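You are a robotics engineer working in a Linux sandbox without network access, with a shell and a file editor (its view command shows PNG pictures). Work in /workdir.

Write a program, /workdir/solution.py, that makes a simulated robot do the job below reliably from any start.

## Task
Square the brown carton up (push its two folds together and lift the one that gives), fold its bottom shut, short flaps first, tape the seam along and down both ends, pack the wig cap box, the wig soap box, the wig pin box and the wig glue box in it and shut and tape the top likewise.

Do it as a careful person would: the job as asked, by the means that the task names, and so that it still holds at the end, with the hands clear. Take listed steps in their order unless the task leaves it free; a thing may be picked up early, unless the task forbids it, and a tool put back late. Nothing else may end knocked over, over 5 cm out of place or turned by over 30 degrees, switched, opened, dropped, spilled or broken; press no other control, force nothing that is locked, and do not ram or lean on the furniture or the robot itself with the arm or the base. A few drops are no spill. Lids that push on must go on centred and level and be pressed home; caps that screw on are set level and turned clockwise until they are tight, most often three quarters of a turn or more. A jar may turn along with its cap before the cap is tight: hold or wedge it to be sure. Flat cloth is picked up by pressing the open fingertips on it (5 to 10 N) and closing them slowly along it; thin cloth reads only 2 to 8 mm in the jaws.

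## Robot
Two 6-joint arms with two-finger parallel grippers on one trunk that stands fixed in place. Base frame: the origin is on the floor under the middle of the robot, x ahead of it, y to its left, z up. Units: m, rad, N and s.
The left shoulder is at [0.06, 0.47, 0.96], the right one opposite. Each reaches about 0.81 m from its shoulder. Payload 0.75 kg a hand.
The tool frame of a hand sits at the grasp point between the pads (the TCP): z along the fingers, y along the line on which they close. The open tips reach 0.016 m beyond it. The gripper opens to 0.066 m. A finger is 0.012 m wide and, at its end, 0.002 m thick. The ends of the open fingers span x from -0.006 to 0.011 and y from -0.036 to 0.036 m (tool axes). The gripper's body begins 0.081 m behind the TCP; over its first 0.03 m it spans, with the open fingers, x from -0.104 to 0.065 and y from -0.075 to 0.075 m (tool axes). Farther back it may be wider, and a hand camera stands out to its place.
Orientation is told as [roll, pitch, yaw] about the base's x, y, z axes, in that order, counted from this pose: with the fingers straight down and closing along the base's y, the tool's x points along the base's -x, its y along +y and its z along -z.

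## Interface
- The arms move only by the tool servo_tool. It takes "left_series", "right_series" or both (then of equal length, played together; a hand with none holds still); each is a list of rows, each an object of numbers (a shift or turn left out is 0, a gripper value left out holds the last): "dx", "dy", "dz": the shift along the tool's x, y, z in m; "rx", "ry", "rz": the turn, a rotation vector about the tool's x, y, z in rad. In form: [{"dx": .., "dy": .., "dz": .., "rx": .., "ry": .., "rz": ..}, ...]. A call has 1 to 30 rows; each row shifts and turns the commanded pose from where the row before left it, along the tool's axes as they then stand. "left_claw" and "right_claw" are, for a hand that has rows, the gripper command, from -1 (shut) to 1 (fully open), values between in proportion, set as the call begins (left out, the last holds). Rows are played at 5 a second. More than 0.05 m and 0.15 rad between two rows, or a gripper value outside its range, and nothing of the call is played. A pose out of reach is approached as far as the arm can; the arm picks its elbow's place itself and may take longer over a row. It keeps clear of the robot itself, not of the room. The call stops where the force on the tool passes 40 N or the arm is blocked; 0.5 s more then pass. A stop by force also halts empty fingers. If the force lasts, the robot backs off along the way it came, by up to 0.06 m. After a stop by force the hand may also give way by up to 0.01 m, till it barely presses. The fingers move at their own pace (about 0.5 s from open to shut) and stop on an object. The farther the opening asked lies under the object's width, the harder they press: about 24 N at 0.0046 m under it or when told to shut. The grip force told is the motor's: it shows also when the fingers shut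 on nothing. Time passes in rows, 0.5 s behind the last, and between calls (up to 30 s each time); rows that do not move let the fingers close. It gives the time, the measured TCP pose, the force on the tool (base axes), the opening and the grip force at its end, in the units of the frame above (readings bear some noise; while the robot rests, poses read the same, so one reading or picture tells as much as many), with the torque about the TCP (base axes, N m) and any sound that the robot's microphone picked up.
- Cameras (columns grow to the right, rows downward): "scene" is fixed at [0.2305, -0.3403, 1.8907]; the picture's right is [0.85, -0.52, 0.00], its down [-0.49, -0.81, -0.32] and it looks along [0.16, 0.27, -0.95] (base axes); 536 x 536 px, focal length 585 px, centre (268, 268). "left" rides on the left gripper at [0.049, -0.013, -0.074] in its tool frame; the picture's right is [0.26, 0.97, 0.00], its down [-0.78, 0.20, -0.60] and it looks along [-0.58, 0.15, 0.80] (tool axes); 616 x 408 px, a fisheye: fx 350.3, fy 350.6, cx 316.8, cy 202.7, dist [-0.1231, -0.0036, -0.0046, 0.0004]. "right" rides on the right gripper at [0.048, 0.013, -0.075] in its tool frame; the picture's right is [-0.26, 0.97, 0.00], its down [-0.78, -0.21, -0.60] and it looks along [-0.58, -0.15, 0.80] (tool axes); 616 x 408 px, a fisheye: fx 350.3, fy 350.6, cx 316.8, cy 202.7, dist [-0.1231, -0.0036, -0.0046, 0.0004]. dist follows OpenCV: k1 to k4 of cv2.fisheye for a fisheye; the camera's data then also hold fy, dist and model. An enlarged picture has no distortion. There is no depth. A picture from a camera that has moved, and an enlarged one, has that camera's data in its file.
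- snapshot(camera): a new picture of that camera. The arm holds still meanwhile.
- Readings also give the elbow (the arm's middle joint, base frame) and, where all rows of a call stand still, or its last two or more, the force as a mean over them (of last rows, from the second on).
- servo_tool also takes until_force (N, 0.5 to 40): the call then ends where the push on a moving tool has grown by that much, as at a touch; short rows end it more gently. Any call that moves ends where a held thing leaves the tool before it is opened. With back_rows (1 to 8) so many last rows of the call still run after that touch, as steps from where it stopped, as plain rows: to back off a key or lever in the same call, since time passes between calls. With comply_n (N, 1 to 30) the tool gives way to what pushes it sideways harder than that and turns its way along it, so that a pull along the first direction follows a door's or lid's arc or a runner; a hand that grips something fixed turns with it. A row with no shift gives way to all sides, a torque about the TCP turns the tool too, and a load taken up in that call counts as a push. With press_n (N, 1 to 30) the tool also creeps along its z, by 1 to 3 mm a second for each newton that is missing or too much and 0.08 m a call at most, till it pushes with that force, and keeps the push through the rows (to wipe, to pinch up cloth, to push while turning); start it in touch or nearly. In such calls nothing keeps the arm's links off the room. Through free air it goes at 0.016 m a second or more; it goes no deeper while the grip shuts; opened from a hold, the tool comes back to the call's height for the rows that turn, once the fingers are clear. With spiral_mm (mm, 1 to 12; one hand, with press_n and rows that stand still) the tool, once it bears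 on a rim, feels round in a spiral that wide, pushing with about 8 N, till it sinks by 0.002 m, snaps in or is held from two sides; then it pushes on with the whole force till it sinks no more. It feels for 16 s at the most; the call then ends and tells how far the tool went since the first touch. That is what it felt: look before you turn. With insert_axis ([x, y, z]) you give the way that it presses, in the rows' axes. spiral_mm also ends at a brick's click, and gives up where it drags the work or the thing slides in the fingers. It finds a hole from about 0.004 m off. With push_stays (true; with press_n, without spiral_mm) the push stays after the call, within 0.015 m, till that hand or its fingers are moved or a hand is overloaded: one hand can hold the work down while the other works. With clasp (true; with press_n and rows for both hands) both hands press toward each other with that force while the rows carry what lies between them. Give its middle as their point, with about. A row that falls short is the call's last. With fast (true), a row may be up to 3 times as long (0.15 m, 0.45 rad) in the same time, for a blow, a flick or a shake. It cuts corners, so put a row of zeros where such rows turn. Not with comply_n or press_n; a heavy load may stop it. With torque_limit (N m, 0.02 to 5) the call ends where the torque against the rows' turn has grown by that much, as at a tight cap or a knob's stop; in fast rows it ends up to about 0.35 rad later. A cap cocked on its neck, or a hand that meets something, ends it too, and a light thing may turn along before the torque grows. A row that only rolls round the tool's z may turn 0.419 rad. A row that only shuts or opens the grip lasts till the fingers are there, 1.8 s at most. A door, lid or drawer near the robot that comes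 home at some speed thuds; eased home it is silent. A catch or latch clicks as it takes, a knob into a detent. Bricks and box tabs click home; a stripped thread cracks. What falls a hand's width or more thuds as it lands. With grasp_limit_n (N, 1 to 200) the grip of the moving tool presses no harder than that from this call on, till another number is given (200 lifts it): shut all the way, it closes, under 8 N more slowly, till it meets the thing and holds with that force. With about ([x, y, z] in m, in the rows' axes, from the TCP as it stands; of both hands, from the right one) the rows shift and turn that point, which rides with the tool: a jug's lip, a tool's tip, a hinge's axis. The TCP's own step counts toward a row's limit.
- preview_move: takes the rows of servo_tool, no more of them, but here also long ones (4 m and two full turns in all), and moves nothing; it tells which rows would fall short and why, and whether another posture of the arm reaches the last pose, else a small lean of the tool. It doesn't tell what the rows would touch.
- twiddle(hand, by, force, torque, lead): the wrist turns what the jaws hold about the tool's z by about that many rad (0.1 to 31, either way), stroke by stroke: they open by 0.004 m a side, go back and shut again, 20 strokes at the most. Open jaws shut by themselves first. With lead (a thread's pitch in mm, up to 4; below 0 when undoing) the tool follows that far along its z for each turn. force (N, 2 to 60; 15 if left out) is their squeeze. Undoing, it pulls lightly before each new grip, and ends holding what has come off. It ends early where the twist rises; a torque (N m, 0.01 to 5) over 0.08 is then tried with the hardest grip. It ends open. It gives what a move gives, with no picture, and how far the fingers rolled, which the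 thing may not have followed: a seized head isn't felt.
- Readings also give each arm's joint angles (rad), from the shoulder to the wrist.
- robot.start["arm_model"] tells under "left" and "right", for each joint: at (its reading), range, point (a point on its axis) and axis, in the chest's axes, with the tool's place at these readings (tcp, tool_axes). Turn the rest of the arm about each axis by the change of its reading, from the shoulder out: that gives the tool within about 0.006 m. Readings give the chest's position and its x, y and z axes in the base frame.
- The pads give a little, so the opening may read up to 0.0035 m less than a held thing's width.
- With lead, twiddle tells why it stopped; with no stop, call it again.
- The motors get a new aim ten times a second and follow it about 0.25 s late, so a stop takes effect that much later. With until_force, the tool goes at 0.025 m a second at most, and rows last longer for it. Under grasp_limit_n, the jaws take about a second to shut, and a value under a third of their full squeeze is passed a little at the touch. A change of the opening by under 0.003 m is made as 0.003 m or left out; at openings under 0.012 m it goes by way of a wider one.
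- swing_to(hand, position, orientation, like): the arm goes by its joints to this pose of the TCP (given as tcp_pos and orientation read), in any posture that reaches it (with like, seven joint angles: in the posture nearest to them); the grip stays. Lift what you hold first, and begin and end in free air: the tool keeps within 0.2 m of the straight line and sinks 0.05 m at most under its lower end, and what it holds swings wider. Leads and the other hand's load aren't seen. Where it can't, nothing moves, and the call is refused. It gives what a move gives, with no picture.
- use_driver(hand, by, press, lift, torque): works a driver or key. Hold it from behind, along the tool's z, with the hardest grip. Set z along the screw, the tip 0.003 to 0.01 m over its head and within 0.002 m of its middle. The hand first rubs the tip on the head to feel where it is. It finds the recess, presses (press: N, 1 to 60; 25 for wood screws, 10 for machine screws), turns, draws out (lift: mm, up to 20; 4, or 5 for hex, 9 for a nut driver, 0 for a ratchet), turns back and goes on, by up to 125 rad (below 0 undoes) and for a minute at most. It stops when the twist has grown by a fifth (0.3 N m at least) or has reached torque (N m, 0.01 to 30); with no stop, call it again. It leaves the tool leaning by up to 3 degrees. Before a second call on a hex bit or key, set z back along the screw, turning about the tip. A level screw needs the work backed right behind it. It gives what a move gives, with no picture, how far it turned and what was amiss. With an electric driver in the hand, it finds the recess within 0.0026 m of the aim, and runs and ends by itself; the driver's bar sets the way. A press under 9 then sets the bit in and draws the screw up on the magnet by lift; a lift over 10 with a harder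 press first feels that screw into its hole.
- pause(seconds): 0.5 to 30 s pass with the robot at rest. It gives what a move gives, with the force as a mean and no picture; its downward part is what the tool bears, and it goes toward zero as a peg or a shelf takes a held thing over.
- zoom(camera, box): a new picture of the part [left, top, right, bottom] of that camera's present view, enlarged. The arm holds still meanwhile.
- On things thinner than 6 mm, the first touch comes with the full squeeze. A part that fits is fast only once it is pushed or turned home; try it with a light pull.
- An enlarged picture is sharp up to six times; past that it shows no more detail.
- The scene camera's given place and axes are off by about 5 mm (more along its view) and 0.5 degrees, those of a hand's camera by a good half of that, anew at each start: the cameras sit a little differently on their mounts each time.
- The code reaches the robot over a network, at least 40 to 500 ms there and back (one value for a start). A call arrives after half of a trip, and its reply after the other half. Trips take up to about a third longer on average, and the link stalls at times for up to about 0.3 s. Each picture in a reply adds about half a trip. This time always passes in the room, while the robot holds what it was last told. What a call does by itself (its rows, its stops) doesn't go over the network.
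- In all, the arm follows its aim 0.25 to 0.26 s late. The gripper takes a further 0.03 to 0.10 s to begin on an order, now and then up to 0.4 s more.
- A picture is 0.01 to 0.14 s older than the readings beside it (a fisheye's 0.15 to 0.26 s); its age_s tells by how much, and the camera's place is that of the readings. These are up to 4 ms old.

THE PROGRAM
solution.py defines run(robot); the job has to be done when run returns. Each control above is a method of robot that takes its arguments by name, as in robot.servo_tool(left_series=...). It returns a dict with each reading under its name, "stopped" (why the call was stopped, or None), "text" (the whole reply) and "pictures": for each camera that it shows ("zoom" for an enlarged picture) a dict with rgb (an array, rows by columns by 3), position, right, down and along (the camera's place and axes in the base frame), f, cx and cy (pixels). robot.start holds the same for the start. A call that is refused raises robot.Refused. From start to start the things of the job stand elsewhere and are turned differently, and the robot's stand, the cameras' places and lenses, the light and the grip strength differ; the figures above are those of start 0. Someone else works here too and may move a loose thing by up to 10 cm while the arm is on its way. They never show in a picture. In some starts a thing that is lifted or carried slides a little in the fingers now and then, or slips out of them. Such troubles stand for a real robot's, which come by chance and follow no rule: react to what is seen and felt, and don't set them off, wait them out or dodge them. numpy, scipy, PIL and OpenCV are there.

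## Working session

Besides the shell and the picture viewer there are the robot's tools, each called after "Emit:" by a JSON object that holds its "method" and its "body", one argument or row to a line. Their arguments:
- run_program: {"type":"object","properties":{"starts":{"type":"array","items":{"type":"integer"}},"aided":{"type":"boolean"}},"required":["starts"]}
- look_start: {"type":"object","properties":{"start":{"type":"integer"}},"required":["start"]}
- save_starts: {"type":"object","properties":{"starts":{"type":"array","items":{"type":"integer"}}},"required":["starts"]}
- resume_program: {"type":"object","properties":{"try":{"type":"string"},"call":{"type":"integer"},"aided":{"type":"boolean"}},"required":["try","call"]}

Start 0 reads:
time: 0.0
left_tcp_pos: [0.3362, 0.1108, 1.0234]
left_orientation: [0.008, 0.007, -0.002]
left_contact_force: [0.3, -1.0, 0.5]
left_wrist_torque: [-0.02, -0.01, 0.02]
left_grip_width: 0.066
left_grip_force: 0.1
left_joint angles: [0.915, 0.339, 0.0, 1.234, 0.0, 1.583, 0.913]
left_elbow: [0.155, 0.347, 1.2231]
right_tcp_pos: [0.3264, -0.7172, 1.0213]
right_orientation: [0.025, 0.026, 0.0]
right_contact_force: [-0.6, 0.5, -0.5]
right_wrist_torque: [-0.02, -0.01, 0.01]
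right_grip_width: 0.066
right_grip_force: 0.1
right_joint angles: [-0.749, 0.044, 0.0, 1.648, 0.0, 1.487, -0.749]
right_elbow: [0.1132, -0.5199, 1.2567]
chest position: [0.0001, 0.0001, 0.9599]
chest axes: [[1.0, 0.0, 0.0], [0.0, 1.0, 0.0], [0.0, 0.0, 1.0]]
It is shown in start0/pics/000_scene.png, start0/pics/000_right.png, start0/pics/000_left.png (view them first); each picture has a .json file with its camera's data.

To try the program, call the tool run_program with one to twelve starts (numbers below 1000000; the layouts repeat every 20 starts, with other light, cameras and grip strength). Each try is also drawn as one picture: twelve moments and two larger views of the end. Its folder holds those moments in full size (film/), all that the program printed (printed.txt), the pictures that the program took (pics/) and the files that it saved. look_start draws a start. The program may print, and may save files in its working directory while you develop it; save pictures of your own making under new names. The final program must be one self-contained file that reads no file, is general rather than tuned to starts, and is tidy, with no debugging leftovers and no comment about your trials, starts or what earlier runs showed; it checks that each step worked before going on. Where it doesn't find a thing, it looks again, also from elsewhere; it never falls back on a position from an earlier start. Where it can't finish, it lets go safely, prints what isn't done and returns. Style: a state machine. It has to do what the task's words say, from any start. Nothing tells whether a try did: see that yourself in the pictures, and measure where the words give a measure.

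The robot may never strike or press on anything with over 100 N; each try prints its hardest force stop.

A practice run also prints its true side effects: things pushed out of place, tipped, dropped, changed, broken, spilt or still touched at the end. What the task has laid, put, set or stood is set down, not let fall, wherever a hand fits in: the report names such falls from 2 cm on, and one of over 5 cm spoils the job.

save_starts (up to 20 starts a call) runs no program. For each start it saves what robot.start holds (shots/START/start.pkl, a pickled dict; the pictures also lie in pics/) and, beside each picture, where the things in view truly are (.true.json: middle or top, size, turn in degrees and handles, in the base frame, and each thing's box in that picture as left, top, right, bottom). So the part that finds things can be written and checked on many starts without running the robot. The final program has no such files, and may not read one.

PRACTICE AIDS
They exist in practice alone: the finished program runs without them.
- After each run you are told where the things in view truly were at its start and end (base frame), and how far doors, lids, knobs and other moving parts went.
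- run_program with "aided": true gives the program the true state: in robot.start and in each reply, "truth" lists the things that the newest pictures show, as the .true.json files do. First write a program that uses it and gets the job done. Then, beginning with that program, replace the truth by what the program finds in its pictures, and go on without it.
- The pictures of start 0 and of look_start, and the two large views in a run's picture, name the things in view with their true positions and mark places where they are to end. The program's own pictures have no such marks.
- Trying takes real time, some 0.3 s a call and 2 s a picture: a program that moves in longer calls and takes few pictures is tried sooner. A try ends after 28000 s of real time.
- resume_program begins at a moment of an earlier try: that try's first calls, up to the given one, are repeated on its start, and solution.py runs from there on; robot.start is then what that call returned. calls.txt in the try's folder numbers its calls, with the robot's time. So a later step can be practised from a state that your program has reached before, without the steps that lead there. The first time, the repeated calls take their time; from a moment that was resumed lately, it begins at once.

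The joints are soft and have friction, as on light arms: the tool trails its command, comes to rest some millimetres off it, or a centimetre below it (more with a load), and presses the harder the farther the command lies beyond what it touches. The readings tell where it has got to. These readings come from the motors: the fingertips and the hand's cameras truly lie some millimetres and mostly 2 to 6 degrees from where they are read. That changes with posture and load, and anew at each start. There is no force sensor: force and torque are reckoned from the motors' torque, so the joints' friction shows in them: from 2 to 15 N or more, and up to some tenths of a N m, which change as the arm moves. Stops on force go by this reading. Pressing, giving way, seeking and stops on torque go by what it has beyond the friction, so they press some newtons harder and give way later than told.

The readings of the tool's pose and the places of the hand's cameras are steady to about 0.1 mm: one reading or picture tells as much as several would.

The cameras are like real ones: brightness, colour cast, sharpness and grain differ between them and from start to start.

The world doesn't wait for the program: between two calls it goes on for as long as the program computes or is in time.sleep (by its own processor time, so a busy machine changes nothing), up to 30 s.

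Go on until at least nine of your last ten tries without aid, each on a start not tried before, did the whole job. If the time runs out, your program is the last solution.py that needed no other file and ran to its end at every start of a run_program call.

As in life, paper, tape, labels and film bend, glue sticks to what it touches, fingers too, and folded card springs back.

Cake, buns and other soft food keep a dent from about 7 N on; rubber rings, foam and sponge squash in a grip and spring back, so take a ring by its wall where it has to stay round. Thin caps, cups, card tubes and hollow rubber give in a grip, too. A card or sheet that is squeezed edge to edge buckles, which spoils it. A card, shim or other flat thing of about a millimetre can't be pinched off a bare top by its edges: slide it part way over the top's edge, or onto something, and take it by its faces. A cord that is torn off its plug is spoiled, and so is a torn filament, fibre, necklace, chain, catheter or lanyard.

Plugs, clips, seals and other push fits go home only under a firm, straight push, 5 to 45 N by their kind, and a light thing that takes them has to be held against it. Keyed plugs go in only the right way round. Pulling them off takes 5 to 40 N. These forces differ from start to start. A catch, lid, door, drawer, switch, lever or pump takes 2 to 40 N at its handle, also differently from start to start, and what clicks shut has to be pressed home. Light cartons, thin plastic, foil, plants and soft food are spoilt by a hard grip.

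```bash
cd /workdir; ls -laR . | head -50; for f in start0/pics/*.json; do echo $f; cat $f; echo; done; nproc; free -g; python3 -V
```

```text
.:
total 16
drwxr-xr-x  4 agent agent 4096 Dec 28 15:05 .
drwxr-xr-x 22 root  root  4096 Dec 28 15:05 ..
drwxr-xr-x  2 agent agent 4096 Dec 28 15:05 pics
drwxr-xr-x  3 agent agent 4096 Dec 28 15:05 start0

./pics:
total 8
drwxr-xr-x 2 agent agent 4096 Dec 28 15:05 .
drwxr-xr-x 4 agent agent 4096 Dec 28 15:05 ..

./start0:
total 12
drwxr-xr-x 3 agent agent 4096 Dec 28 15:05 .
drwxr-xr-x 4 agent agent 4096 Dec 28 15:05 ..
drwxr-xr-x 2 agent agent 4096 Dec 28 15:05 pics

./start0/pics:
total 1224
drwxr-xr-x 2 agent agent   4096 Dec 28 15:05 .
drwxr-xr-x 3 agent agent   4096 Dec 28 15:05 ..
-rw-r--r-- 1 agent agent    274 Jan  1  1970 000_left.json
-rw-r--r-- 1 agent agent 378515 Jan  1  1970 000_left.png
-rw-r--r-- 1 agent agent    278 Jan  1  1970 000_right.json
-rw-r--r-- 1 agent agent 365016 Jan  1  1970 000_right.png
-rw-r--r-- 1 agent agent    199 Jan  1  1970 000_scene.json
-rw-r--r-- 1 agent agent 479643 Jan  1  1970 000_scene.png
start0/pics/000_left.json
{"position": [0.2883, 0.0955, 1.0984], "right": [-0.2551, 0.9669, 0.0126], "down": [0.7798, 0.198, 0.594], "along": [0.5717, 0.1614, -0.8044], "f": 350.3, "cx": 316.8, "cy": 202.7, "fy": 350.6, "dist": [-0.1231, -0.0036, -0.0046, 0.0004], "model": "fisheye", "age_s": 0.194}
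start0/pics/000_right.json
{"position": [0.2805, -0.7057, 1.0984], "right": [0.2561, 0.9664, 0.0194], "down": [0.7909, -0.2209, 0.5707], "along": [0.5558, -0.1307, -0.8209], "f": 350.3, "cx": 316.8, "cy": 202.7, "fy": 350.6, "dist": [-0.1231, -0.0036, -0.0046, 0.0004], "model": "fisheye", "age_s": 0.223}
start0/pics/000_scene.json
{"position": [0.2305, -0.3403, 1.8907], "right": [0.8545, -0.5195, 0.0], "down": [-0.4928, -0.8106, -0.3163], "along": [0.1643, 0.2703, -0.9486], "f": 585.1, "cx": 268.0, "cy": 268.0, "age_s": 0.023}
2
               total        used        free      shared  buff/cache   available
Mem:               3           0           3           0           0           3
Swap:              0           0           0
Python 3.13.15
```

View /workdir/start0/pics/000_scene.png

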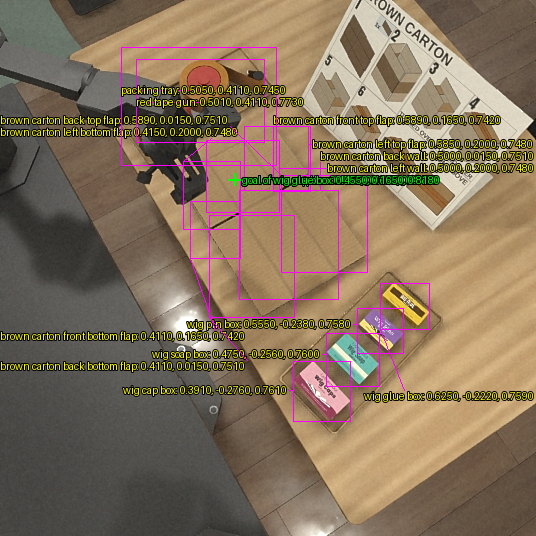

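View /workdir/start0/pics/000_left.png

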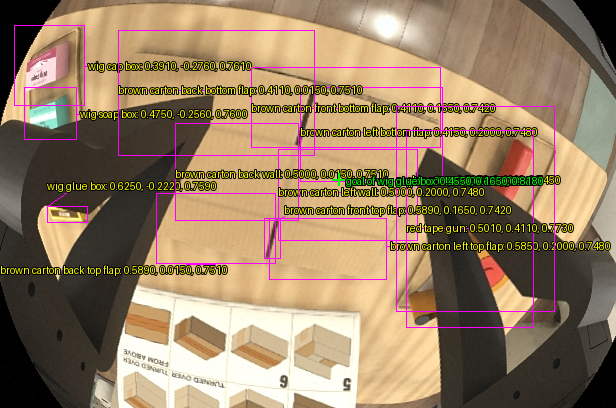

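View /workdir/start0/pics/000_right.png

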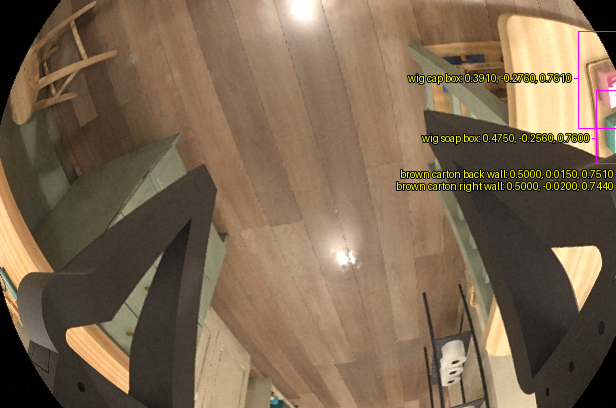

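Emit:
{"method": "save_starts", "body": {
  "starts": [0,1,2,3,4,5,6,7,8,9,10,11,12,13,14,15,16,17,18,19]
}}

```text
shots/0: start.pkl, pics/000_scene.true.json, pics/000_right.true.json, pics/000_left.true.json
shots/1: start.pkl, pics/000_scene.true.json, pics/000_right.true.json, pics/000_left.true.json
shots/2: start.pkl, pics/000_scene.true.json, pics/000_right.true.json, pics/000_left.true.json
shots/3: start.pkl, pics/000_scene.true.json, pics/000_right.true.json, pics/000_left.true.json
shots/4: start.pkl, pics/000_scene.true.json, pics/000_right.true.json, pics/000_left.true.json
shots/5: start.pkl, pics/000_scene.true.json, pics/000_right.true.json, pics/000_left.true.json
shots/6: start.pkl, pics/000_scene.true.json, pics/000_right.true.json, pics/000_left.true.json
shots/7: start.pkl, pics/000_scene.true.json, pics/000_right.true.json, pics/000_left.true.json
shots/8: start.pkl, pics/000_scene.true.json, pics/000_right.true.json, pics/000_left.true.json
shots/9: start.pkl, pics/000_scene.true.json, pics/000_right.true.json, pics/000_left.true.json
shots/10: start.pkl, pics/000_scene.true.json, pics/000_right.true.json, pics/000_left.true.json
shots/11: start.pkl, pics/000_scene.true.json, pics/000_right.true.json, pics/000_left.true.json
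shots/12: start.pkl, pics/000_scene.true.json, pics/000_right.true.json, pics/000_left.true.json
shots/13: start.pkl, pics/000_scene.true.json, pics/000_right.true.json, pics/000_left.true.json
shots/14: start.pkl, pics/000_scene.true.json, pics/000_right.true.json, pics/000_left.true.json
shots/15: start.pkl, pics/000_scene.true.json, pics/000_right.true.json, pics/000_left.true.json
shots/16: start.pkl, pics/000_scene.true.json, pics/000_right.true.json, pics/000_left.true.json
shots/17: start.pkl, pics/000_scene.true.json, pics/000_right.true.json, pics/000_left.true.json
shots/18: start.pkl, pics/000_scene.true.json, pics/000_right.true.json, pics/000_left.true.json
shots/19: start.pkl, pics/000_scene.true.json, pics/000_right.true.json, pics/000_left.true.json
```

```bash
cd /workdir; ls -R shots | head -30; cat shots/0/pics/*scene*.true.json
```

```text
shots:
0
1
10
11
12
13
14
15
16
17
18
19
2
3
4
5
6
7
8
9

shots/0:
pics
start.pkl

shots/0/pics:
000_left.json
000_left.png
000_left.true.json
{"time_s": 0.0, "things": [{"name": "wig cap box", "centre": [0.391, -0.276, 0.761], "size": [0.1, 0.052, 0.034], "yaw": -79.0, "tilt": 0, "foot_top_z": [0.744, 0.778], "box": [293, 361, 350, 421]}, {"name": "brown carton inside", "top": [0.455, 0.165, 0.818], "size": [0.208, 0.138], "yaw": -90.0}, {"name": "wig soap box", "centre": [0.475, -0.256, 0.76], "size": [0.085, 0.055, 0.032], "yaw": -78.0, "tilt": 0, "foot_top_z": [0.744, 0.776], "box": [326, 333, 379, 386]}, {"name": "wig pin box", "centre": [0.555, -0.238, 0.758], "size": [0.075, 0.045, 0.028], "yaw": -76.0, "tilt": 0, "foot_top_z": [0.744, 0.772], "box": [357, 308, 403, 353]}, {"name": "wig glue box", "centre": [0.625, -0.222, 0.759], "size": [0.09, 0.036, 0.03], "yaw": -75.0, "tilt": 0, "foot_top_z": [0.744, 0.774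], "box": [380, 283, 429, 329]}, {"name": "brown carton front bottom flap", "centre": [0.411, 0.165, 0.742], "handles": [[0.381, 0.201, 0.742]], "moves": "turns", "axis": [0.0, 1.0, 0.0], "pivot": [0.449, 0.165, 0.742], "now": 0.0, "shut_open": [90.0, 0.0], "box": [190, 201, 240, 258]}, {"name": "brown carton left bottom flap", "centre": [0.415, 0.2, 0.748], "handles": [[0.385, 0.176, 0.749]], "moves": "turns", "axis": [0.0, -1.0, 0.03], "pivot": [0.453, 0.2, 0.748], "now": 0.0, "shut_open": [90.0, 0.0], "box": [183, 161, 240, 229]}, {"name": "brown carton back bottom flap", "centre": [0.411, 0.015, 0.751], "handles": [[0.381, -0.021, 0.751]], "moves": "turns", "axis": [0.0, -1.0, 0.0], "pivot": [0.449, 0.015, 0.751], "now": 0.0, "shut_open": [90.0, 0.0], "box": [209, 215, 294, 317]}, {"name": "brown carton left wall", "centre": [0.5, 0.2, 0.748], "moves": "turns", "axis": [-1.0, 0.0, 0.0], "pivot": [0.5, 0.125, 0.749], "now": 2.0, "shut_open": [90.0, 0.0], "box": [206, 140, 279, 212]}, {"name": "brown carton back wall", "centre": [0.5, 0.015, 0.751], "moves": "turns", "axis": [-1.0, 0.0, 0.0], "pivot": [0.5, -0.095, 0.749], "now": 178.0, "shut_open": [90.0, 0.0], "box": [239, 190, 338, 299]}, {"name": "brown carton right wall", "centre": [0.5, -0.02, 0.744], "moves": "turns", "axis": [-1.0, 0.0, 0.0], "pivot": [0.5, 0.055, 0.743], "now": 2.0, "shut_open": [90.0, 0.0]}, {"name": "brown carton left top flap", "centre": [0.585, 0.2, 0.748], "handles": [[0.615, 0.2, 0.748]], "moves": "turns", "axis": [0.0, 1.0, -0.03], "pivot": [0.547, 0.2, 0.748], "now": 0.0, "shut_open": [90.0, 0.0], "box": [244, 126, 308, 190]}, {"name": "brown carton front top flap", "centre": [0.589, 0.165, 0.742], "handles": [[0.619, 0.165, 0.742]], "moves": "turns", "axis": [0.0, -1.0, 0.0], "pivot":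 [0.551, 0.165, 0.742], "now": 0.0, "shut_open": [90.0, 0.0], "box": [273, 126, 310, 191]}, {"name": "brown carton back top flap", "centre": [0.589, 0.015, 0.751], "handles": [[0.619, 0.015, 0.751]], "moves": "turns", "axis": [0.0, 1.0, 0.0], "pivot": [0.551, 0.015, 0.751], "now": 0.0, "shut_open": [90.0, 0.0], "box": [281, 175, 367, 272]}, {"name": "red tape gun", "centre": [0.501, 0.411, 0.773], "size": [0.307, 0.125, 0.058], "yaw": 3.0, "tilt": 0, "foot_top_z": [0.744, 0.802], "handles": [[0.409, 0.388, 0.773]], "box": [136, 59, 264, 142]}, {"name": "packing tray", "centre": [0.505, 0.411, 0.745], "size": [0.15, 0.34, 0.01], "yaw": -87.0, "tilt": 0, "foot_top_z": [0.74, 0.75], "box": [121, 47, 276, 165]}]}
```

```bash
cd /workdir; python3 -c "
import pickle
s=pickle.load(open('shots/0/start.pkl','rb'))
for k,v in s.items():
    if k=='pictures':
        for c,p in v.items(): print(c,{a:(b if a!='rgb' else b.shape) for a,b in p.items()})
    else: print(k,':',v)
"; python3 -c "
from PIL import Image
W=Image.new('RGB',(536*4,536*2))
for j in range(2):
  W=Image.new('RGB',(536*4,536*3))
  for i in range(12):
    k=j*12+i
    if k<20: W.paste(Image.open(f'shots/{k}/pics/000_scene.png'),(536*(i%4),536*(i//4)))
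  W.save(f'/tmp/all{j}.png')
Image.open('shots/0/pics/000_scene.png').resize((1608,1608),Image.LANCZOS).save('/tmp/s0.png')
"; pip list 2>/dev/null
```

```text
stopped : None
text : time: 0.0
left_tcp_pos: [0.3362, 0.1108, 1.0234]
left_orientation: [0.008, 0.007, -0.002]
left_contact_force: [0.3, -1.0, 0.5]
left_wrist_torque: [-0.02, -0.01, 0.02]
left_grip_width: 0.066
left_grip_force: 0.1
left_joint angles: [0.915, 0.339, 0.0, 1.234, 0.0, 1.583, 0.913]
left_elbow: [0.155, 0.347, 1.2231]
right_tcp_pos: [0.3264, -0.7172, 1.0213]
right_orientation: [0.025, 0.026, 0.0]
right_contact_force: [-0.6, 0.5, -0.5]
right_wrist_torque: [-0.02, -0.01, 0.01]
right_grip_width: 0.066
right_grip_force: 0.1
right_joint angles: [-0.749, 0.044, 0.0, 1.648, 0.0, 1.487, -0.749]
right_elbow: [0.1132, -0.5199, 1.2567]
chest position: [0.0001, 0.0001, 0.9599]
chest axes: [[1.0, 0.0, 0.0], [0.0, 1.0, 0.0], [0.0, 0.0, 1.0]]
time : 0.0
left_tcp_pos : [0.3362, 0.1108, 1.0234]
left_orientation : [0.008, 0.007, -0.002]
left_contact_force : [0.3, -1.0, 0.5]
left_wrist_torque : [-0.02, -0.01, 0.02]
left_grip_width : 0.066
left_grip_force : 0.1
left_joint angles : [0.915, 0.339, 0.0, 1.234, 0.0, 1.583, 0.913]
left_elbow : [0.155, 0.347, 1.2231]
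right_tcp_pos : [0.3264, -0.7172, 1.0213]
right_orientation : [0.025, 0.026, 0.0]
right_contact_force : [-0.6, 0.5, -0.5]
right_wrist_torque : [-0.02, -0.01, 0.01]
right_grip_width : 0.066
right_grip_force : 0.1
right_joint angles : [-0.749, 0.044, 0.0, 1.648, 0.0, 1.487, -0.749]
right_elbow : [0.1132, -0.5199, 1.2567]
chest position : [0.0001, 0.0001, 0.9599]
chest axes : [[1.0, 0.0, 0.0], [0.0, 1.0, 0.0], [0.0, 0.0, 1.0]]
scene {'position': array([ 0.2305, -0.3403,  1.8907]), 'right': array([ 0.8545, -0.5195,  0.    ]), 'down': array([-0.4928, -0.8106, -0.3163]), 'along': array([ 0.1643,  0.2703, -0.9486]), 'f': 585.1, 'cx': 268.0, 'cy': 268.0, 'age_s': 0.023, 'rgb': (536, 536, 3)}
right {'position': array([ 0.2805, -0.7057,  1.0984]), 'right': array([0.2561, 0.9664, 0.0194]), 'down': array([ 0.7909, -0.2209,  0.5707]), 'along': array([ 0.5558, -0.1307, -0.8209]), 'f': 350.3, 'cx': 316.8, 'cy': 202.7, 'fy': 350.6, 'dist': array([-0.1231, -0.0036, -0.0046,  0.0004]), 'model': 'fisheye', 'age_s': 0.223, 'rgb': (408, 616, 3)}
left {'position': array([0.2883, 0.0955, 1.0984]), 'right': array([-0.2551,  0.9669,  0.0126]), 'down': array([0.7798, 0.198 , 0.594 ]), 'along': array([ 0.5717,  0.1614, -0.8044]), 'f': 350.3, 'cx': 316.8, 'cy': 202.7, 'fy': 350.6, 'dist': array([-0.1231, -0.0036, -0.0046,  0.0004]), 'model': 'fisheye', 'age_s': 0.194, 'rgb': (408, 616, 3)}
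arm_model : {'left': {'at': [0.91543, 0.33824, 0.00017, 1.23325, 0.00052, 1.58266, 0.91246], 'range': [[-3.05433, 3.05433], [-1.81514, 1.22173], [0.0, 0.0], [0.03491, 3.10669], [-3.05433, 3.05433], [-1.8326, 2.19911], [-3.05433, 3.05433]], 'point': [[0.06, 0.47, -0.0481], [0.06, 0.47, 0.0], [0.06, 0.47, 0.0], [0.1549, 0.3466, 0.2633], [0.2768, 0.188, 0.2631], [0.3377, 0.1087, 0.2631], [0.3369, 0.1097, 0.1583]], 'axis': [[0.0, 0.0, -1.0], [0.7928, 0.6095, 0.0], [0.0, 0.0, 0.0], [0.7928, 0.6095, 0.0], [-0.6095, 0.7928, 0.0007], [0.7928, 0.6095, -0.0006], [0.0081, -0.0096, 0.9999]], 'slides': [False, False, False, False, False, False, False], 'tcp': [0.3362, 0.1106, 0.0633], 'tool_axes': [[-1.0, 0.0021, 0.0073], [0.0022, 1.0, 0.0095], [-0.0073, 0.0096, -0.9999]]}, 'right': {'at': [-0.7484, 0.04433, 0.0, 1.64707, 0.0, 1.48737, -0.74822], 'range': [[-3.05433, 3.05433], [-1.81514, 1.22173], [0.0, 0.0], [0.03491, 3.10669], [-3.05433, 3.05433], [-1.8326, 2.19911], [-3.05433, 3.05433]], 'point': [[0.06, -0.47, -0.048], [0.06, -0.47, 0.0], [0.06, -0.47, 0.0], [0.1133, -0.5195, 0.2971], [0.2588, -0.6546, 0.273], [0.3316, -0.7222, 0.261], [0.3287, -0.7195, 0.1563]], 'axis': [[0.0, 0.0, 1.0], [0.6804, 0.7328, 0.0], [0.0, 0.0, 0.0], [0.6804, 0.7328, 0.0], [0.7275, -0.6755, -0.1203], [0.6804, 0.7328, 0.0], [-0.0272, 0.0253, -0.9993]], 'slides': [False, False, False, False, False, False, False], 'tcp': [0.3262, -0.7171, 0.0614], 'tool_axes': [[-0.9997, 0.0005, 0.0264], [0.0012, 0.9997, 0.0252], [-0.0264, 0.0253, -0.9993]]}}
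```

View /tmp/s0.png

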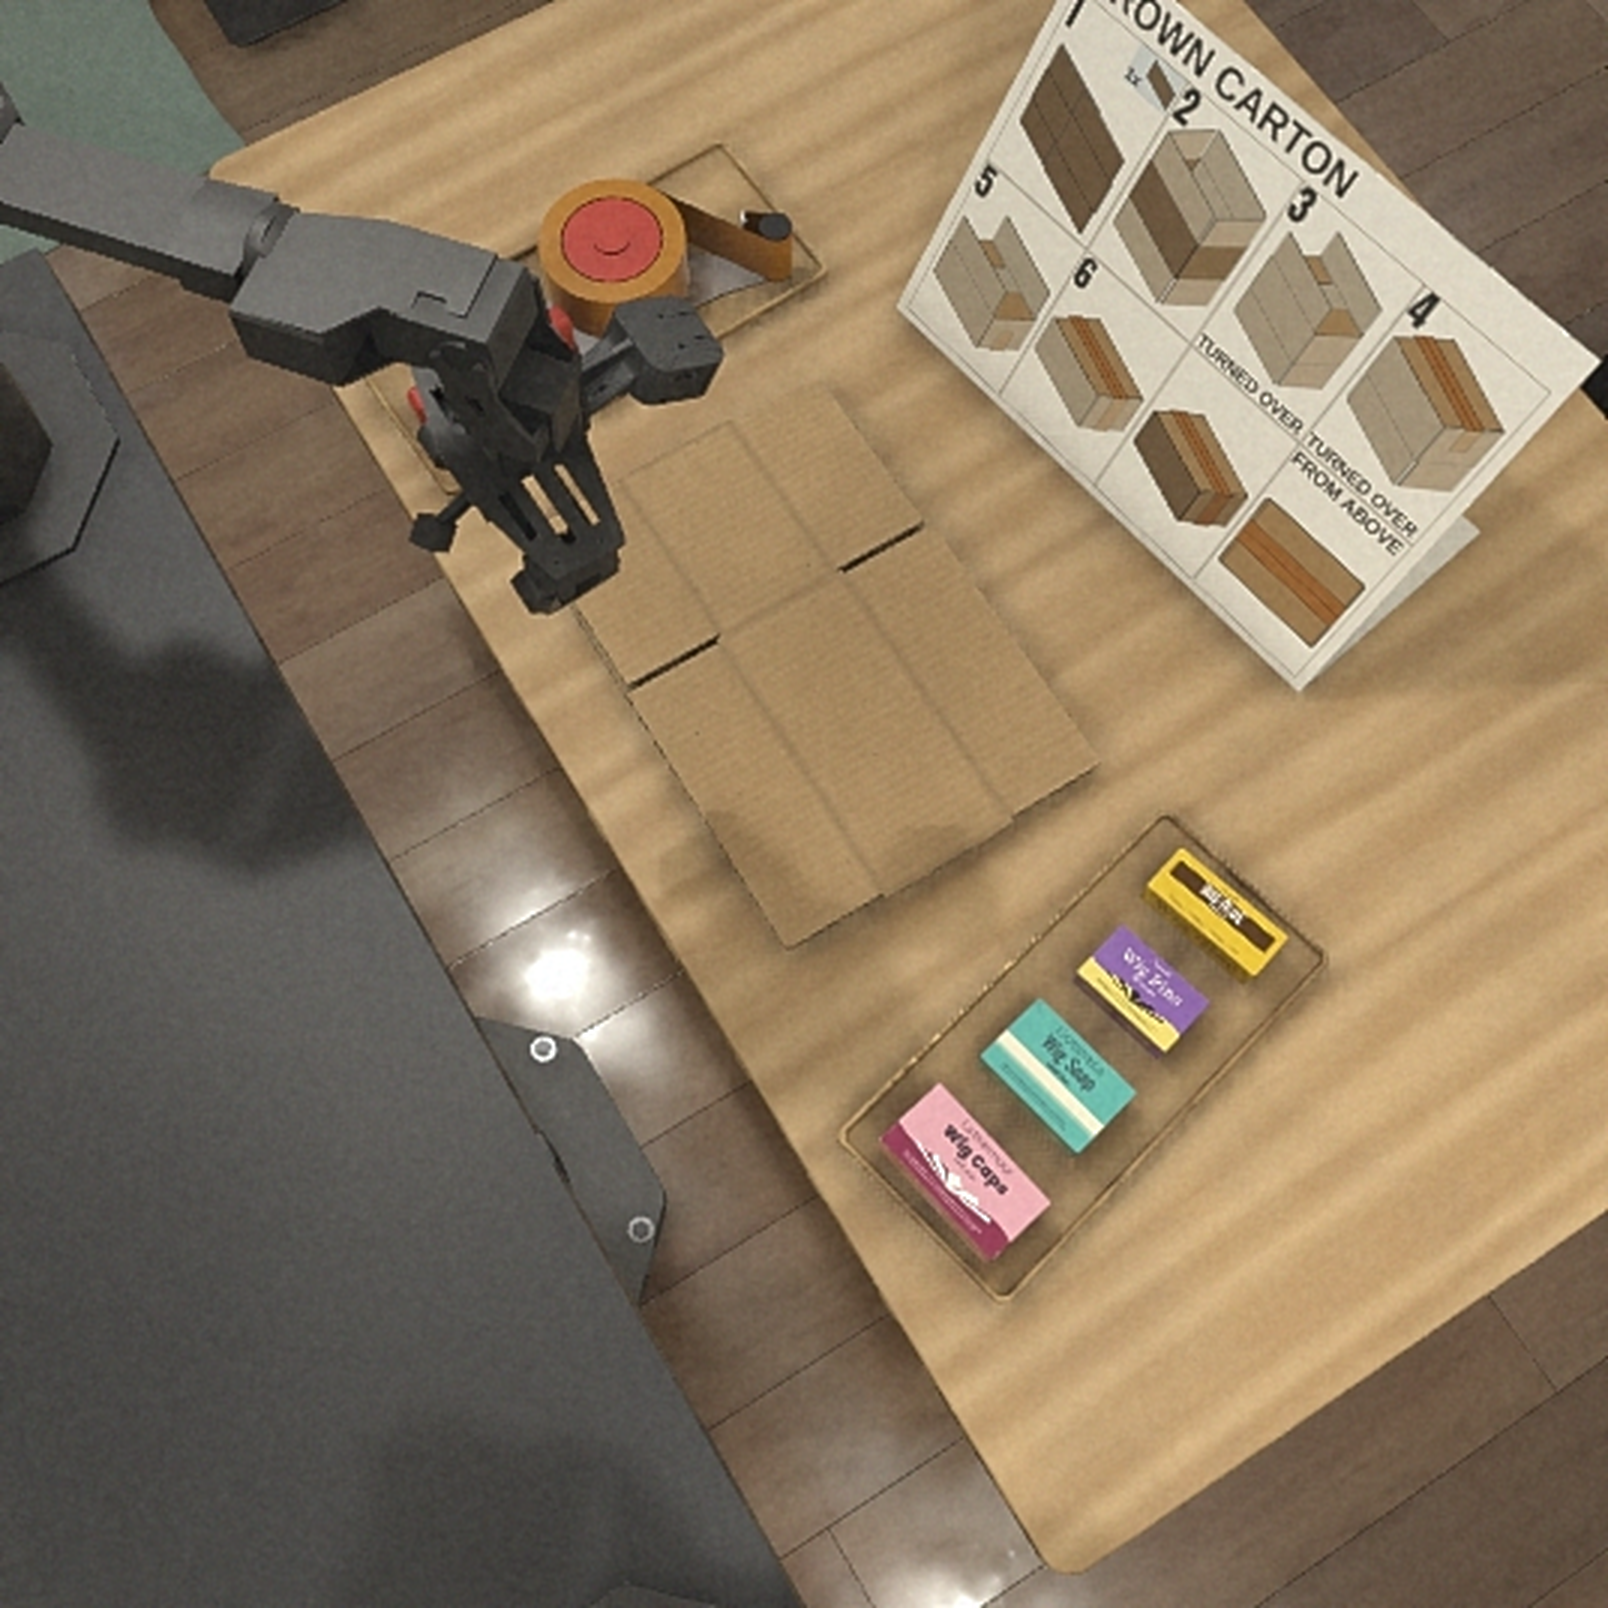

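View /tmp/all0.png

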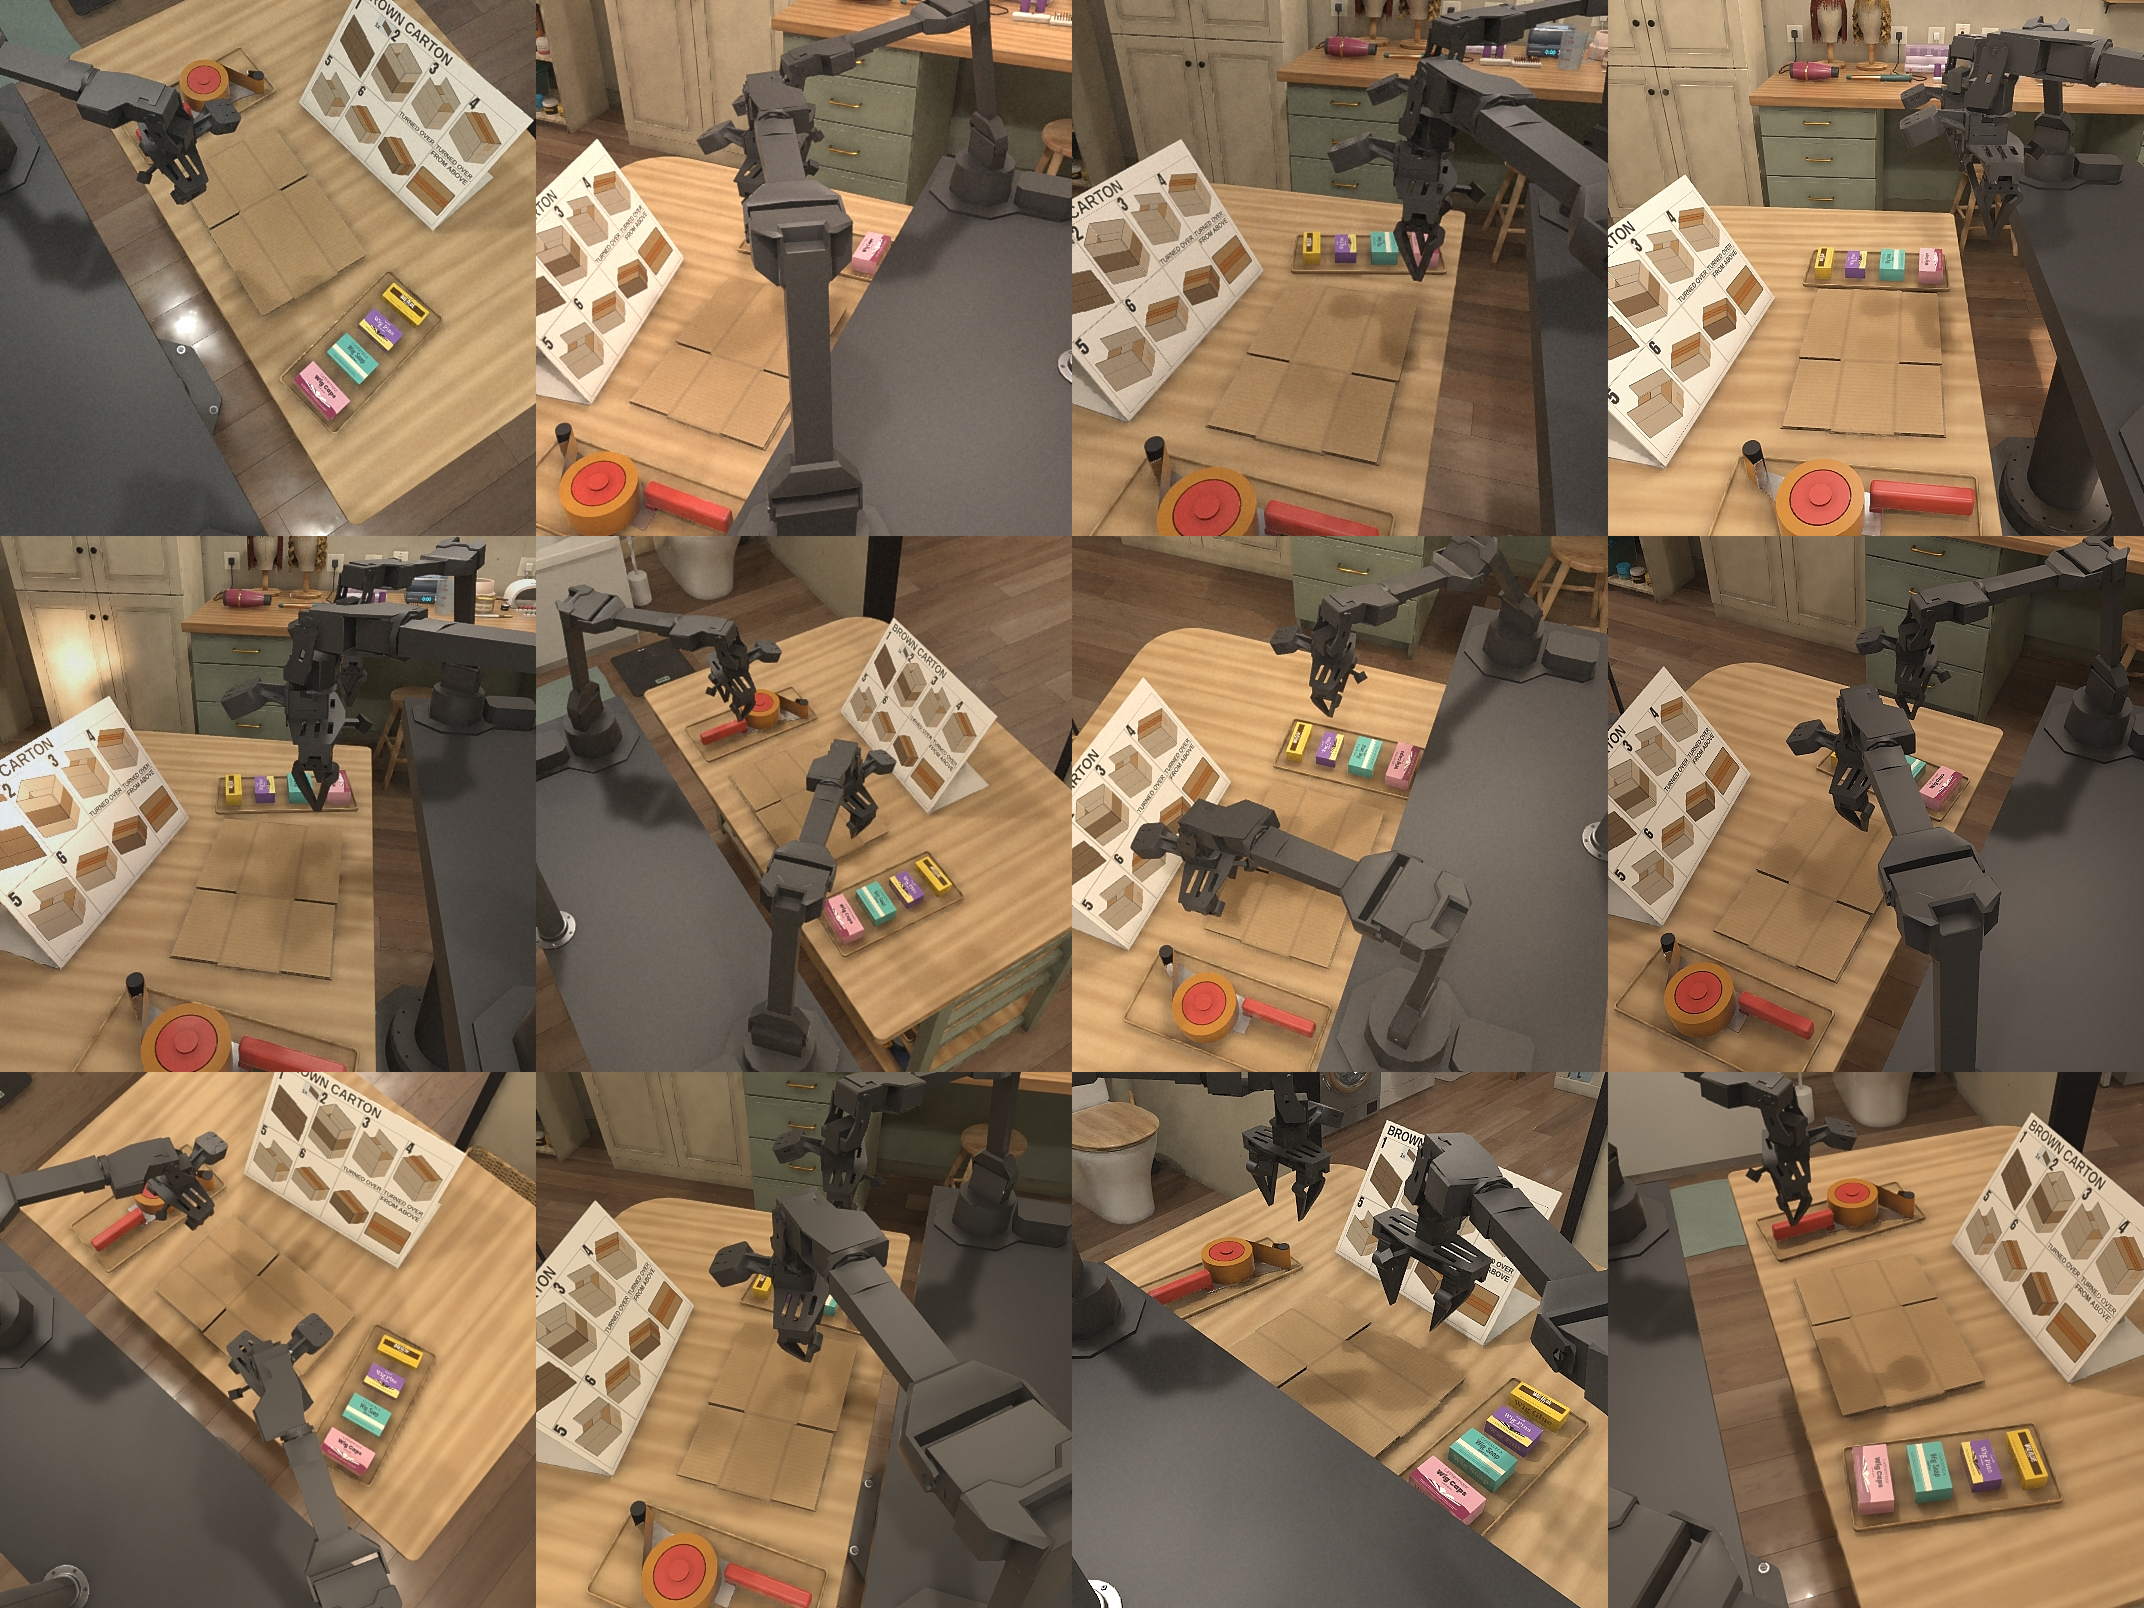

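```bash
cd /workdir; cat > /tmp/tab.py <<'E'
import json,pickle,glob
import numpy as np
names=set()
for k in range(20):
    T={}
    for f in glob.glob(f'shots/{k}/pics/*.true.json'):
        for t in json.load(open(f))['things']: T.setdefault(t['name'],t); names.add(t['name'])
    s=pickle.load(open(f'shots/{k}/start.pkl','rb'))
    g=lambda n,*ks:[T[n].get(x) for x in ks] if n in T else None
    p=s['pictures']['scene']
    print(k,'sh',s['arm_model']['left']['point'][1],s['arm_model']['right']['point'][1],'chest',s['chest position'],'cam',p['position'],p['f'],p['rgb'].shape[:2])
    print('   in',g('brown carton inside','top','size','yaw'),'gun',g('red tape gun','centre','yaw'),'cap',g('wig cap box','centre','yaw'),'glue',g('wig glue box','centre','yaw'))
print(names)
E
python3 /tmp/tab.py; python3 -c "import mujoco" ; python3 -c "import cv2,scipy,numpy;print(cv2.__version__,scipy.__version__,numpy.__version__)"; python3 -c "import matplotlib"; which gcc g++
```

```text
0 sh [0.06, 0.47, 0.0] [0.06, -0.47, 0.0] chest [0.0001, 0.0001, 0.9599] cam [ 0.2305 -0.3403  1.8907] 585.1 (536, 536)
   in [[0.455, 0.165, 0.818], [0.208, 0.138], -90.0] gun [[0.501, 0.411, 0.773], 3.0] cap [[0.391, -0.276, 0.761], -79.0] glue [[0.625, -0.222, 0.759], -75.0]
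1 sh [0.06, 0.47, 0.0] [0.06, -0.47, 0.0] chest [-0.0001, 0.0001, 0.9601] cam [-0.1052  0.8983  1.6286] 706.1 (536, 536)
   in [[0.305, 0.165, 0.818], [0.208, 0.138], -90.0] gun None cap [[0.233, -0.265, 0.761], -90.0] glue [[0.473, -0.256, 0.759], -86.0]
2 sh [0.06, 0.47, 0.0] [0.06, -0.47, 0.0] chest [-0.0, 0.0001, 0.9602] cam [0.3089 0.6155 1.3459] 530.5 (536, 536)
   in [[0.455, 0.065, 0.818], [0.208, 0.138], -90.0] gun [[0.505, 0.308, 0.773], -1.0] cap [[0.386, -0.372, 0.761], -78.0] glue [[0.619, -0.313, 0.759], -73.0]
3 sh [0.06, 0.47, 0.0] [0.06, -0.47, 0.0] chest [-0.0, -0.0, 0.9599] cam [0.4541 0.8875 1.3613] 505.6 (536, 536)
   in [[0.456, 0.265, 0.818], [0.208, 0.138], -90.0] gun None cap [[0.386, -0.088, 0.761], -92.0] glue [[0.626, -0.086, 0.759], -87.0]
4 sh [0.06, 0.47, 0.0] [0.06, -0.47, 0.0] chest [0.0001, 0.0, 0.96] cam [0.3401 0.7967 1.3659] 492.4 (536, 536)
   in [[0.405, 0.215, 0.818], [0.208, 0.138], -90.0] gun [[0.455, 0.478, 0.773], -8.0] cap [[0.344, -0.198, 0.761], -81.0] glue [[0.58, -0.15, 0.759], -76.0]
5 sh [0.06, 0.47, 0.0] [0.06, -0.47, 0.0] chest [0.0, -0.0001, 0.9599] cam [-0.1574 -0.912   2.1665] 736.3 (536, 536)
   in [[0.405, 0.165, 0.818], [0.208, 0.138], -90.0] gun None cap [[0.342, -0.246, 0.761], -95.0] glue [[0.582, -0.256, 0.759], -90.0]
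6 sh [0.06, 0.47, 0.0] [0.06, -0.47, 0.0] chest [-0.0, -0.0001, 0.9602] cam [0.0694 0.8071 1.9231] 673.5 (536, 536)
   in [[0.306, 0.265, 0.818], [0.208, 0.138], -90.0] gun [[0.362, 0.507, 0.773], -2.0] cap [[0.219, -0.114, 0.761], -91.0] glue [[0.459, -0.107, 0.759], -86.0]
7 sh [0.06, 0.47, 0.0] [0.06, -0.47, 0.0] chest [0.0001, 0.0, 0.9601] cam [0.0261 0.771  1.7791] 663.8 (536, 536)
   in [[0.405, 0.165, 0.818], [0.208, 0.138], -90.0] gun None cap [[0.325, -0.231, 0.761], -99.0] glue [[0.564, -0.258, 0.759], -94.0]
8 sh [0.06, 0.47, 0.0] [0.06, -0.47, 0.0] chest [0.0001, 0.0002, 0.9599] cam [ 0.1212 -0.1959  2.0961] 645.9 (536, 536)
   in [[0.405, 0.215, 0.818], [0.208, 0.138], -90.0] gun [[0.458, 0.477, 0.773], -8.0] cap [[0.336, -0.218, 0.761], -80.0] glue [[0.571, -0.167, 0.759], -75.0]
9 sh [0.06, 0.47, 0.0] [0.06, -0.47, 0.0] chest [-0.0, -0.0002, 0.96] cam [0.2163 0.5699 1.5415] 481.3 (536, 536)
   in [[0.355, 0.165, 0.818], [0.208, 0.138], -90.0] gun [[0.401, 0.418, 0.773], -4.0] cap [[0.278, -0.202, 0.761], -97.0] glue [[0.517, -0.222, 0.759], -92.0]
10 sh [0.06, 0.47, 0.0] [0.06, -0.47, 0.0] chest [0.0001, 0.0002, 0.9598] cam [-0.2063 -0.4012  1.4993] 591.2 (536, 536)
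   in [[0.301, 0.195, 0.818], [0.208, 0.138], -92.0] gun None cap [[0.242, -0.18, 0.761], -96.0] glue [[0.482, -0.197, 0.759], -92.0]
11 sh [0.06, 0.47, 0.0] [0.06, -0.47, 0.0] chest [0.0001, 0.0001, 0.9601] cam [ 0.2063 -0.768   1.7117] 736.3 (536, 536)
   in [[0.455, 0.215, 0.818], [0.208, 0.138], -90.0] gun None cap [[0.383, -0.179, 0.761], -101.0] glue [[0.62, -0.215, 0.759], -96.0]
12 sh [0.06, 0.47, 0.0] [0.06, -0.47, 0.0] chest [0.0001, -0.0002, 0.9598] cam [0.1605 0.6099 1.4784] 483.5 (536, 536)
   in [[0.355, 0.165, 0.818], [0.208, 0.138], -90.0] gun [[0.416, 0.395, 0.773], 0.0] cap [[0.306, -0.185, 0.761], -109.0] glue [[0.536, -0.253, 0.759], -104.0]
13 sh [0.06, 0.47, 0.0] [0.06, -0.47, 0.0] chest [0.0002, -0.0001, 0.9598] cam [-0.24   -0.5513  1.3894] 626.4 (536, 536)
   in [[0.303, 0.165, 0.818], [0.208, 0.138], -90.0] gun None cap [[0.25, -0.207, 0.761], -107.0] glue [[0.482, -0.267, 0.759], -102.0]
14 sh [0.06, 0.47, 0.0] [0.06, -0.47, 0.0] chest [-0.0001, -0.0, 0.9602] cam [0.2215 0.7122 1.3368] 474.1 (536, 536)
   in [[0.455, 0.115, 0.818], [0.208, 0.138], -90.0] gun None cap [[0.378, -0.249, 0.761], -89.0] glue [[0.618, -0.236, 0.759], -84.0]
15 sh [0.06, 0.47, 0.0] [0.06, -0.47, 0.0] chest [-0.0, 0.0001, 0.9601] cam [0.4286 0.5269 1.5482] 497.3 (536, 536)
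   in [[0.455, 0.115, 0.818], [0.208, 0.138], -90.0] gun None cap [[0.38, -0.307, 0.761], -95.0] glue [[0.62, -0.317, 0.759], -90.0]
16 sh [0.06, 0.47, 0.0] [0.06, -0.47, 0.0] chest [-0.0, 0.0, 0.9601] cam [-0.189   1.1925  1.9034] 736.3 (536, 536)
   in [[0.355, 0.215, 0.818], [0.208, 0.138], -90.0] gun None cap [[0.295, -0.199, 0.761], -81.0] glue [[0.53, -0.152, 0.759], -76.0]
17 sh [0.06, 0.47, 0.0] [0.06, -0.47, 0.0] chest [0.0001, -0.0, 0.9599] cam [0.3253 0.762  1.3768] 503.4 (536, 536)
   in [[0.305, 0.165, 0.818], [0.208, 0.138], -90.0] gun [[0.355, 0.399, 0.773], -1.0] cap [[0.231, -0.233, 0.761], -102.0] glue [[0.467, -0.274, 0.759], -97.0]
18 sh [0.06, 0.47, 0.0] [0.06, -0.47, 0.0] chest [-0.0, 0.0, 0.9599] cam [0.1652 0.6633 1.839 ] 705.8 (536, 536)
   in [[0.455, 0.115, 0.818], [0.208, 0.138], -90.0] gun [[0.509, 0.39, 0.773], 2.0] cap [[0.403, -0.241, 0.761], -87.0] glue [[0.642, -0.217, 0.759], -82.0]
19 sh [0.06, 0.47, 0.0] [0.06, -0.47, 0.0] chest [0.0, -0.0, 0.96] cam [-0.3596 -0.8408  2.1368] 736.3 (536, 536)
   in [[0.305, 0.165, 0.818], [0.208, 0.138], -90.0] gun [[0.359, 0.444, 0.773], -11.0] cap [[0.254, -0.259, 0.761], -90.0] glue [[0.494, -0.251, 0.759], -86.0]
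{'wig soap box', 'order tray', 'brown carton back wall', 'brown carton', 'brown carton back top flap', 'brown carton back bottom flap', 'wig pin box', 'brown carton front bottom flap', 'brown carton right top flap', 'wig glue box', 'brown carton right wall', 'brown carton inside', 'brown carton left bottom flap', 'wig cap box', 'red tape gun', 'packing tray', 'brown carton left wall', 'brown carton front top flap', 'brown carton left top flap', 'brown carton right bottom flap'}
4.12.0 1.16.1 2.3.5Traceback (most recent call last):
  File "<string>", line 1, in <module>
    import matplotlib
ModuleNotFoundError: No module named 'matplotlib'
which: no gcc in (/usr/local/sbin:/usr/local/bin:/usr/sbin:/usr/bin:/sbin:/bin)
which: no g++ in (/usr/local/sbin:/usr/local/bin:/usr/sbin:/usr/bin:/sbin:/bin)
```

```bash
cd /workdir; python3 -c "import mujoco; print(mujoco.__version__)"; python3 - <<'E'
import json,glob
seen={}
for k in range(20):
    for f in glob.glob(f'shots/{k}/pics/*.true.json'):
        for t in json.load(open(f))['things']:
            if t['name'] in('brown carton','order tray','brown carton right top flap','brown carton right bottom flap','packing tray') and seen.get(t['name'],0)<2:
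                seen[t['name']]=seen.get(t['name'],0)+1
                print(k,t)
E
```

```text
3.10.0
0 {'name': 'packing tray', 'centre': [0.505, 0.411, 0.745], 'size': [0.15, 0.34, 0.01], 'yaw': -87.0, 'tilt': 0, 'foot_top_z': [0.74, 0.75], 'box': [121, 47, 276, 165]}
0 {'name': 'packing tray', 'centre': [0.505, 0.411, 0.745], 'size': [0.15, 0.34, 0.01], 'yaw': -87.0, 'tilt': 0, 'foot_top_z': [0.74, 0.75]}
1 {'name': 'brown carton', 'centre': [0.35, 0.165, 0.742], 'size': [0.22, 0.101, 0.004], 'yaw': -90.0, 'tilt': 0, 'foot_top_z': [0.74, 0.743], 'box': [130, 370, 229, 438]}
1 {'name': 'order tray', 'centre': [0.353, -0.261, 0.745], 'size': [0.15, 0.32, 0.01], 'yaw': -88.0, 'tilt': 0, 'foot_top_z': [0.74, 0.75], 'box': [201, 233, 358, 283]}
1 {'name': 'brown carton right top flap', 'centre': [0.435, -0.02, 0.744], 'handles': [[0.465, -0.02, 0.744]], 'moves': 'turns', 'axis': [0.0, -1.0, 0.03], 'pivot': [0.397, -0.02, 0.744], 'now': -0.0, 'shut_open': [90.0, 0.0]}
1 {'name': 'brown carton right bottom flap', 'centre': [0.265, -0.02, 0.744], 'handles': [[0.235, 0.004, 0.744]], 'moves': 'turns', 'axis': [0.0, 1.0, -0.03], 'pivot': [0.303, -0.02, 0.744], 'now': -0.0, 'shut_open': [90.0, 0.0]}
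1 {'name': 'brown carton', 'centre': [0.35, 0.165, 0.742], 'size': [0.22, 0.101, 0.004], 'yaw': -90.0, 'tilt': 0, 'foot_top_z': [0.74, 0.743]}
1 {'name': 'order tray', 'centre': [0.353, -0.261, 0.745], 'size': [0.15, 0.32, 0.01], 'yaw': -88.0, 'tilt': 0, 'foot_top_z': [0.74, 0.75], 'box': [64, -113, 351, 192]}
1 {'name': 'brown carton right top flap', 'centre': [0.435, -0.02, 0.744], 'handles': [[0.465, -0.02, 0.744]], 'moves': 'turns', 'axis': [0.0, -1.0, 0.03], 'pivot': [0.397, -0.02, 0.744], 'now': -0.0, 'shut_open': [90.0, 0.0], 'box': [426, 52, 434, 106]}
1 {'name': 'brown carton right bottom flap', 'centre': [0.265, -0.02, 0.744], 'handles': [[0.235, 0.004, 0.744]], 'moves': 'turns', 'axis': [0.0, 1.0, -0.03], 'pivot': [0.303, -0.02, 0.744], 'now': -0.0, 'shut_open': [90.0, 0.0], 'box': [385, -100, 408, -48]}
```

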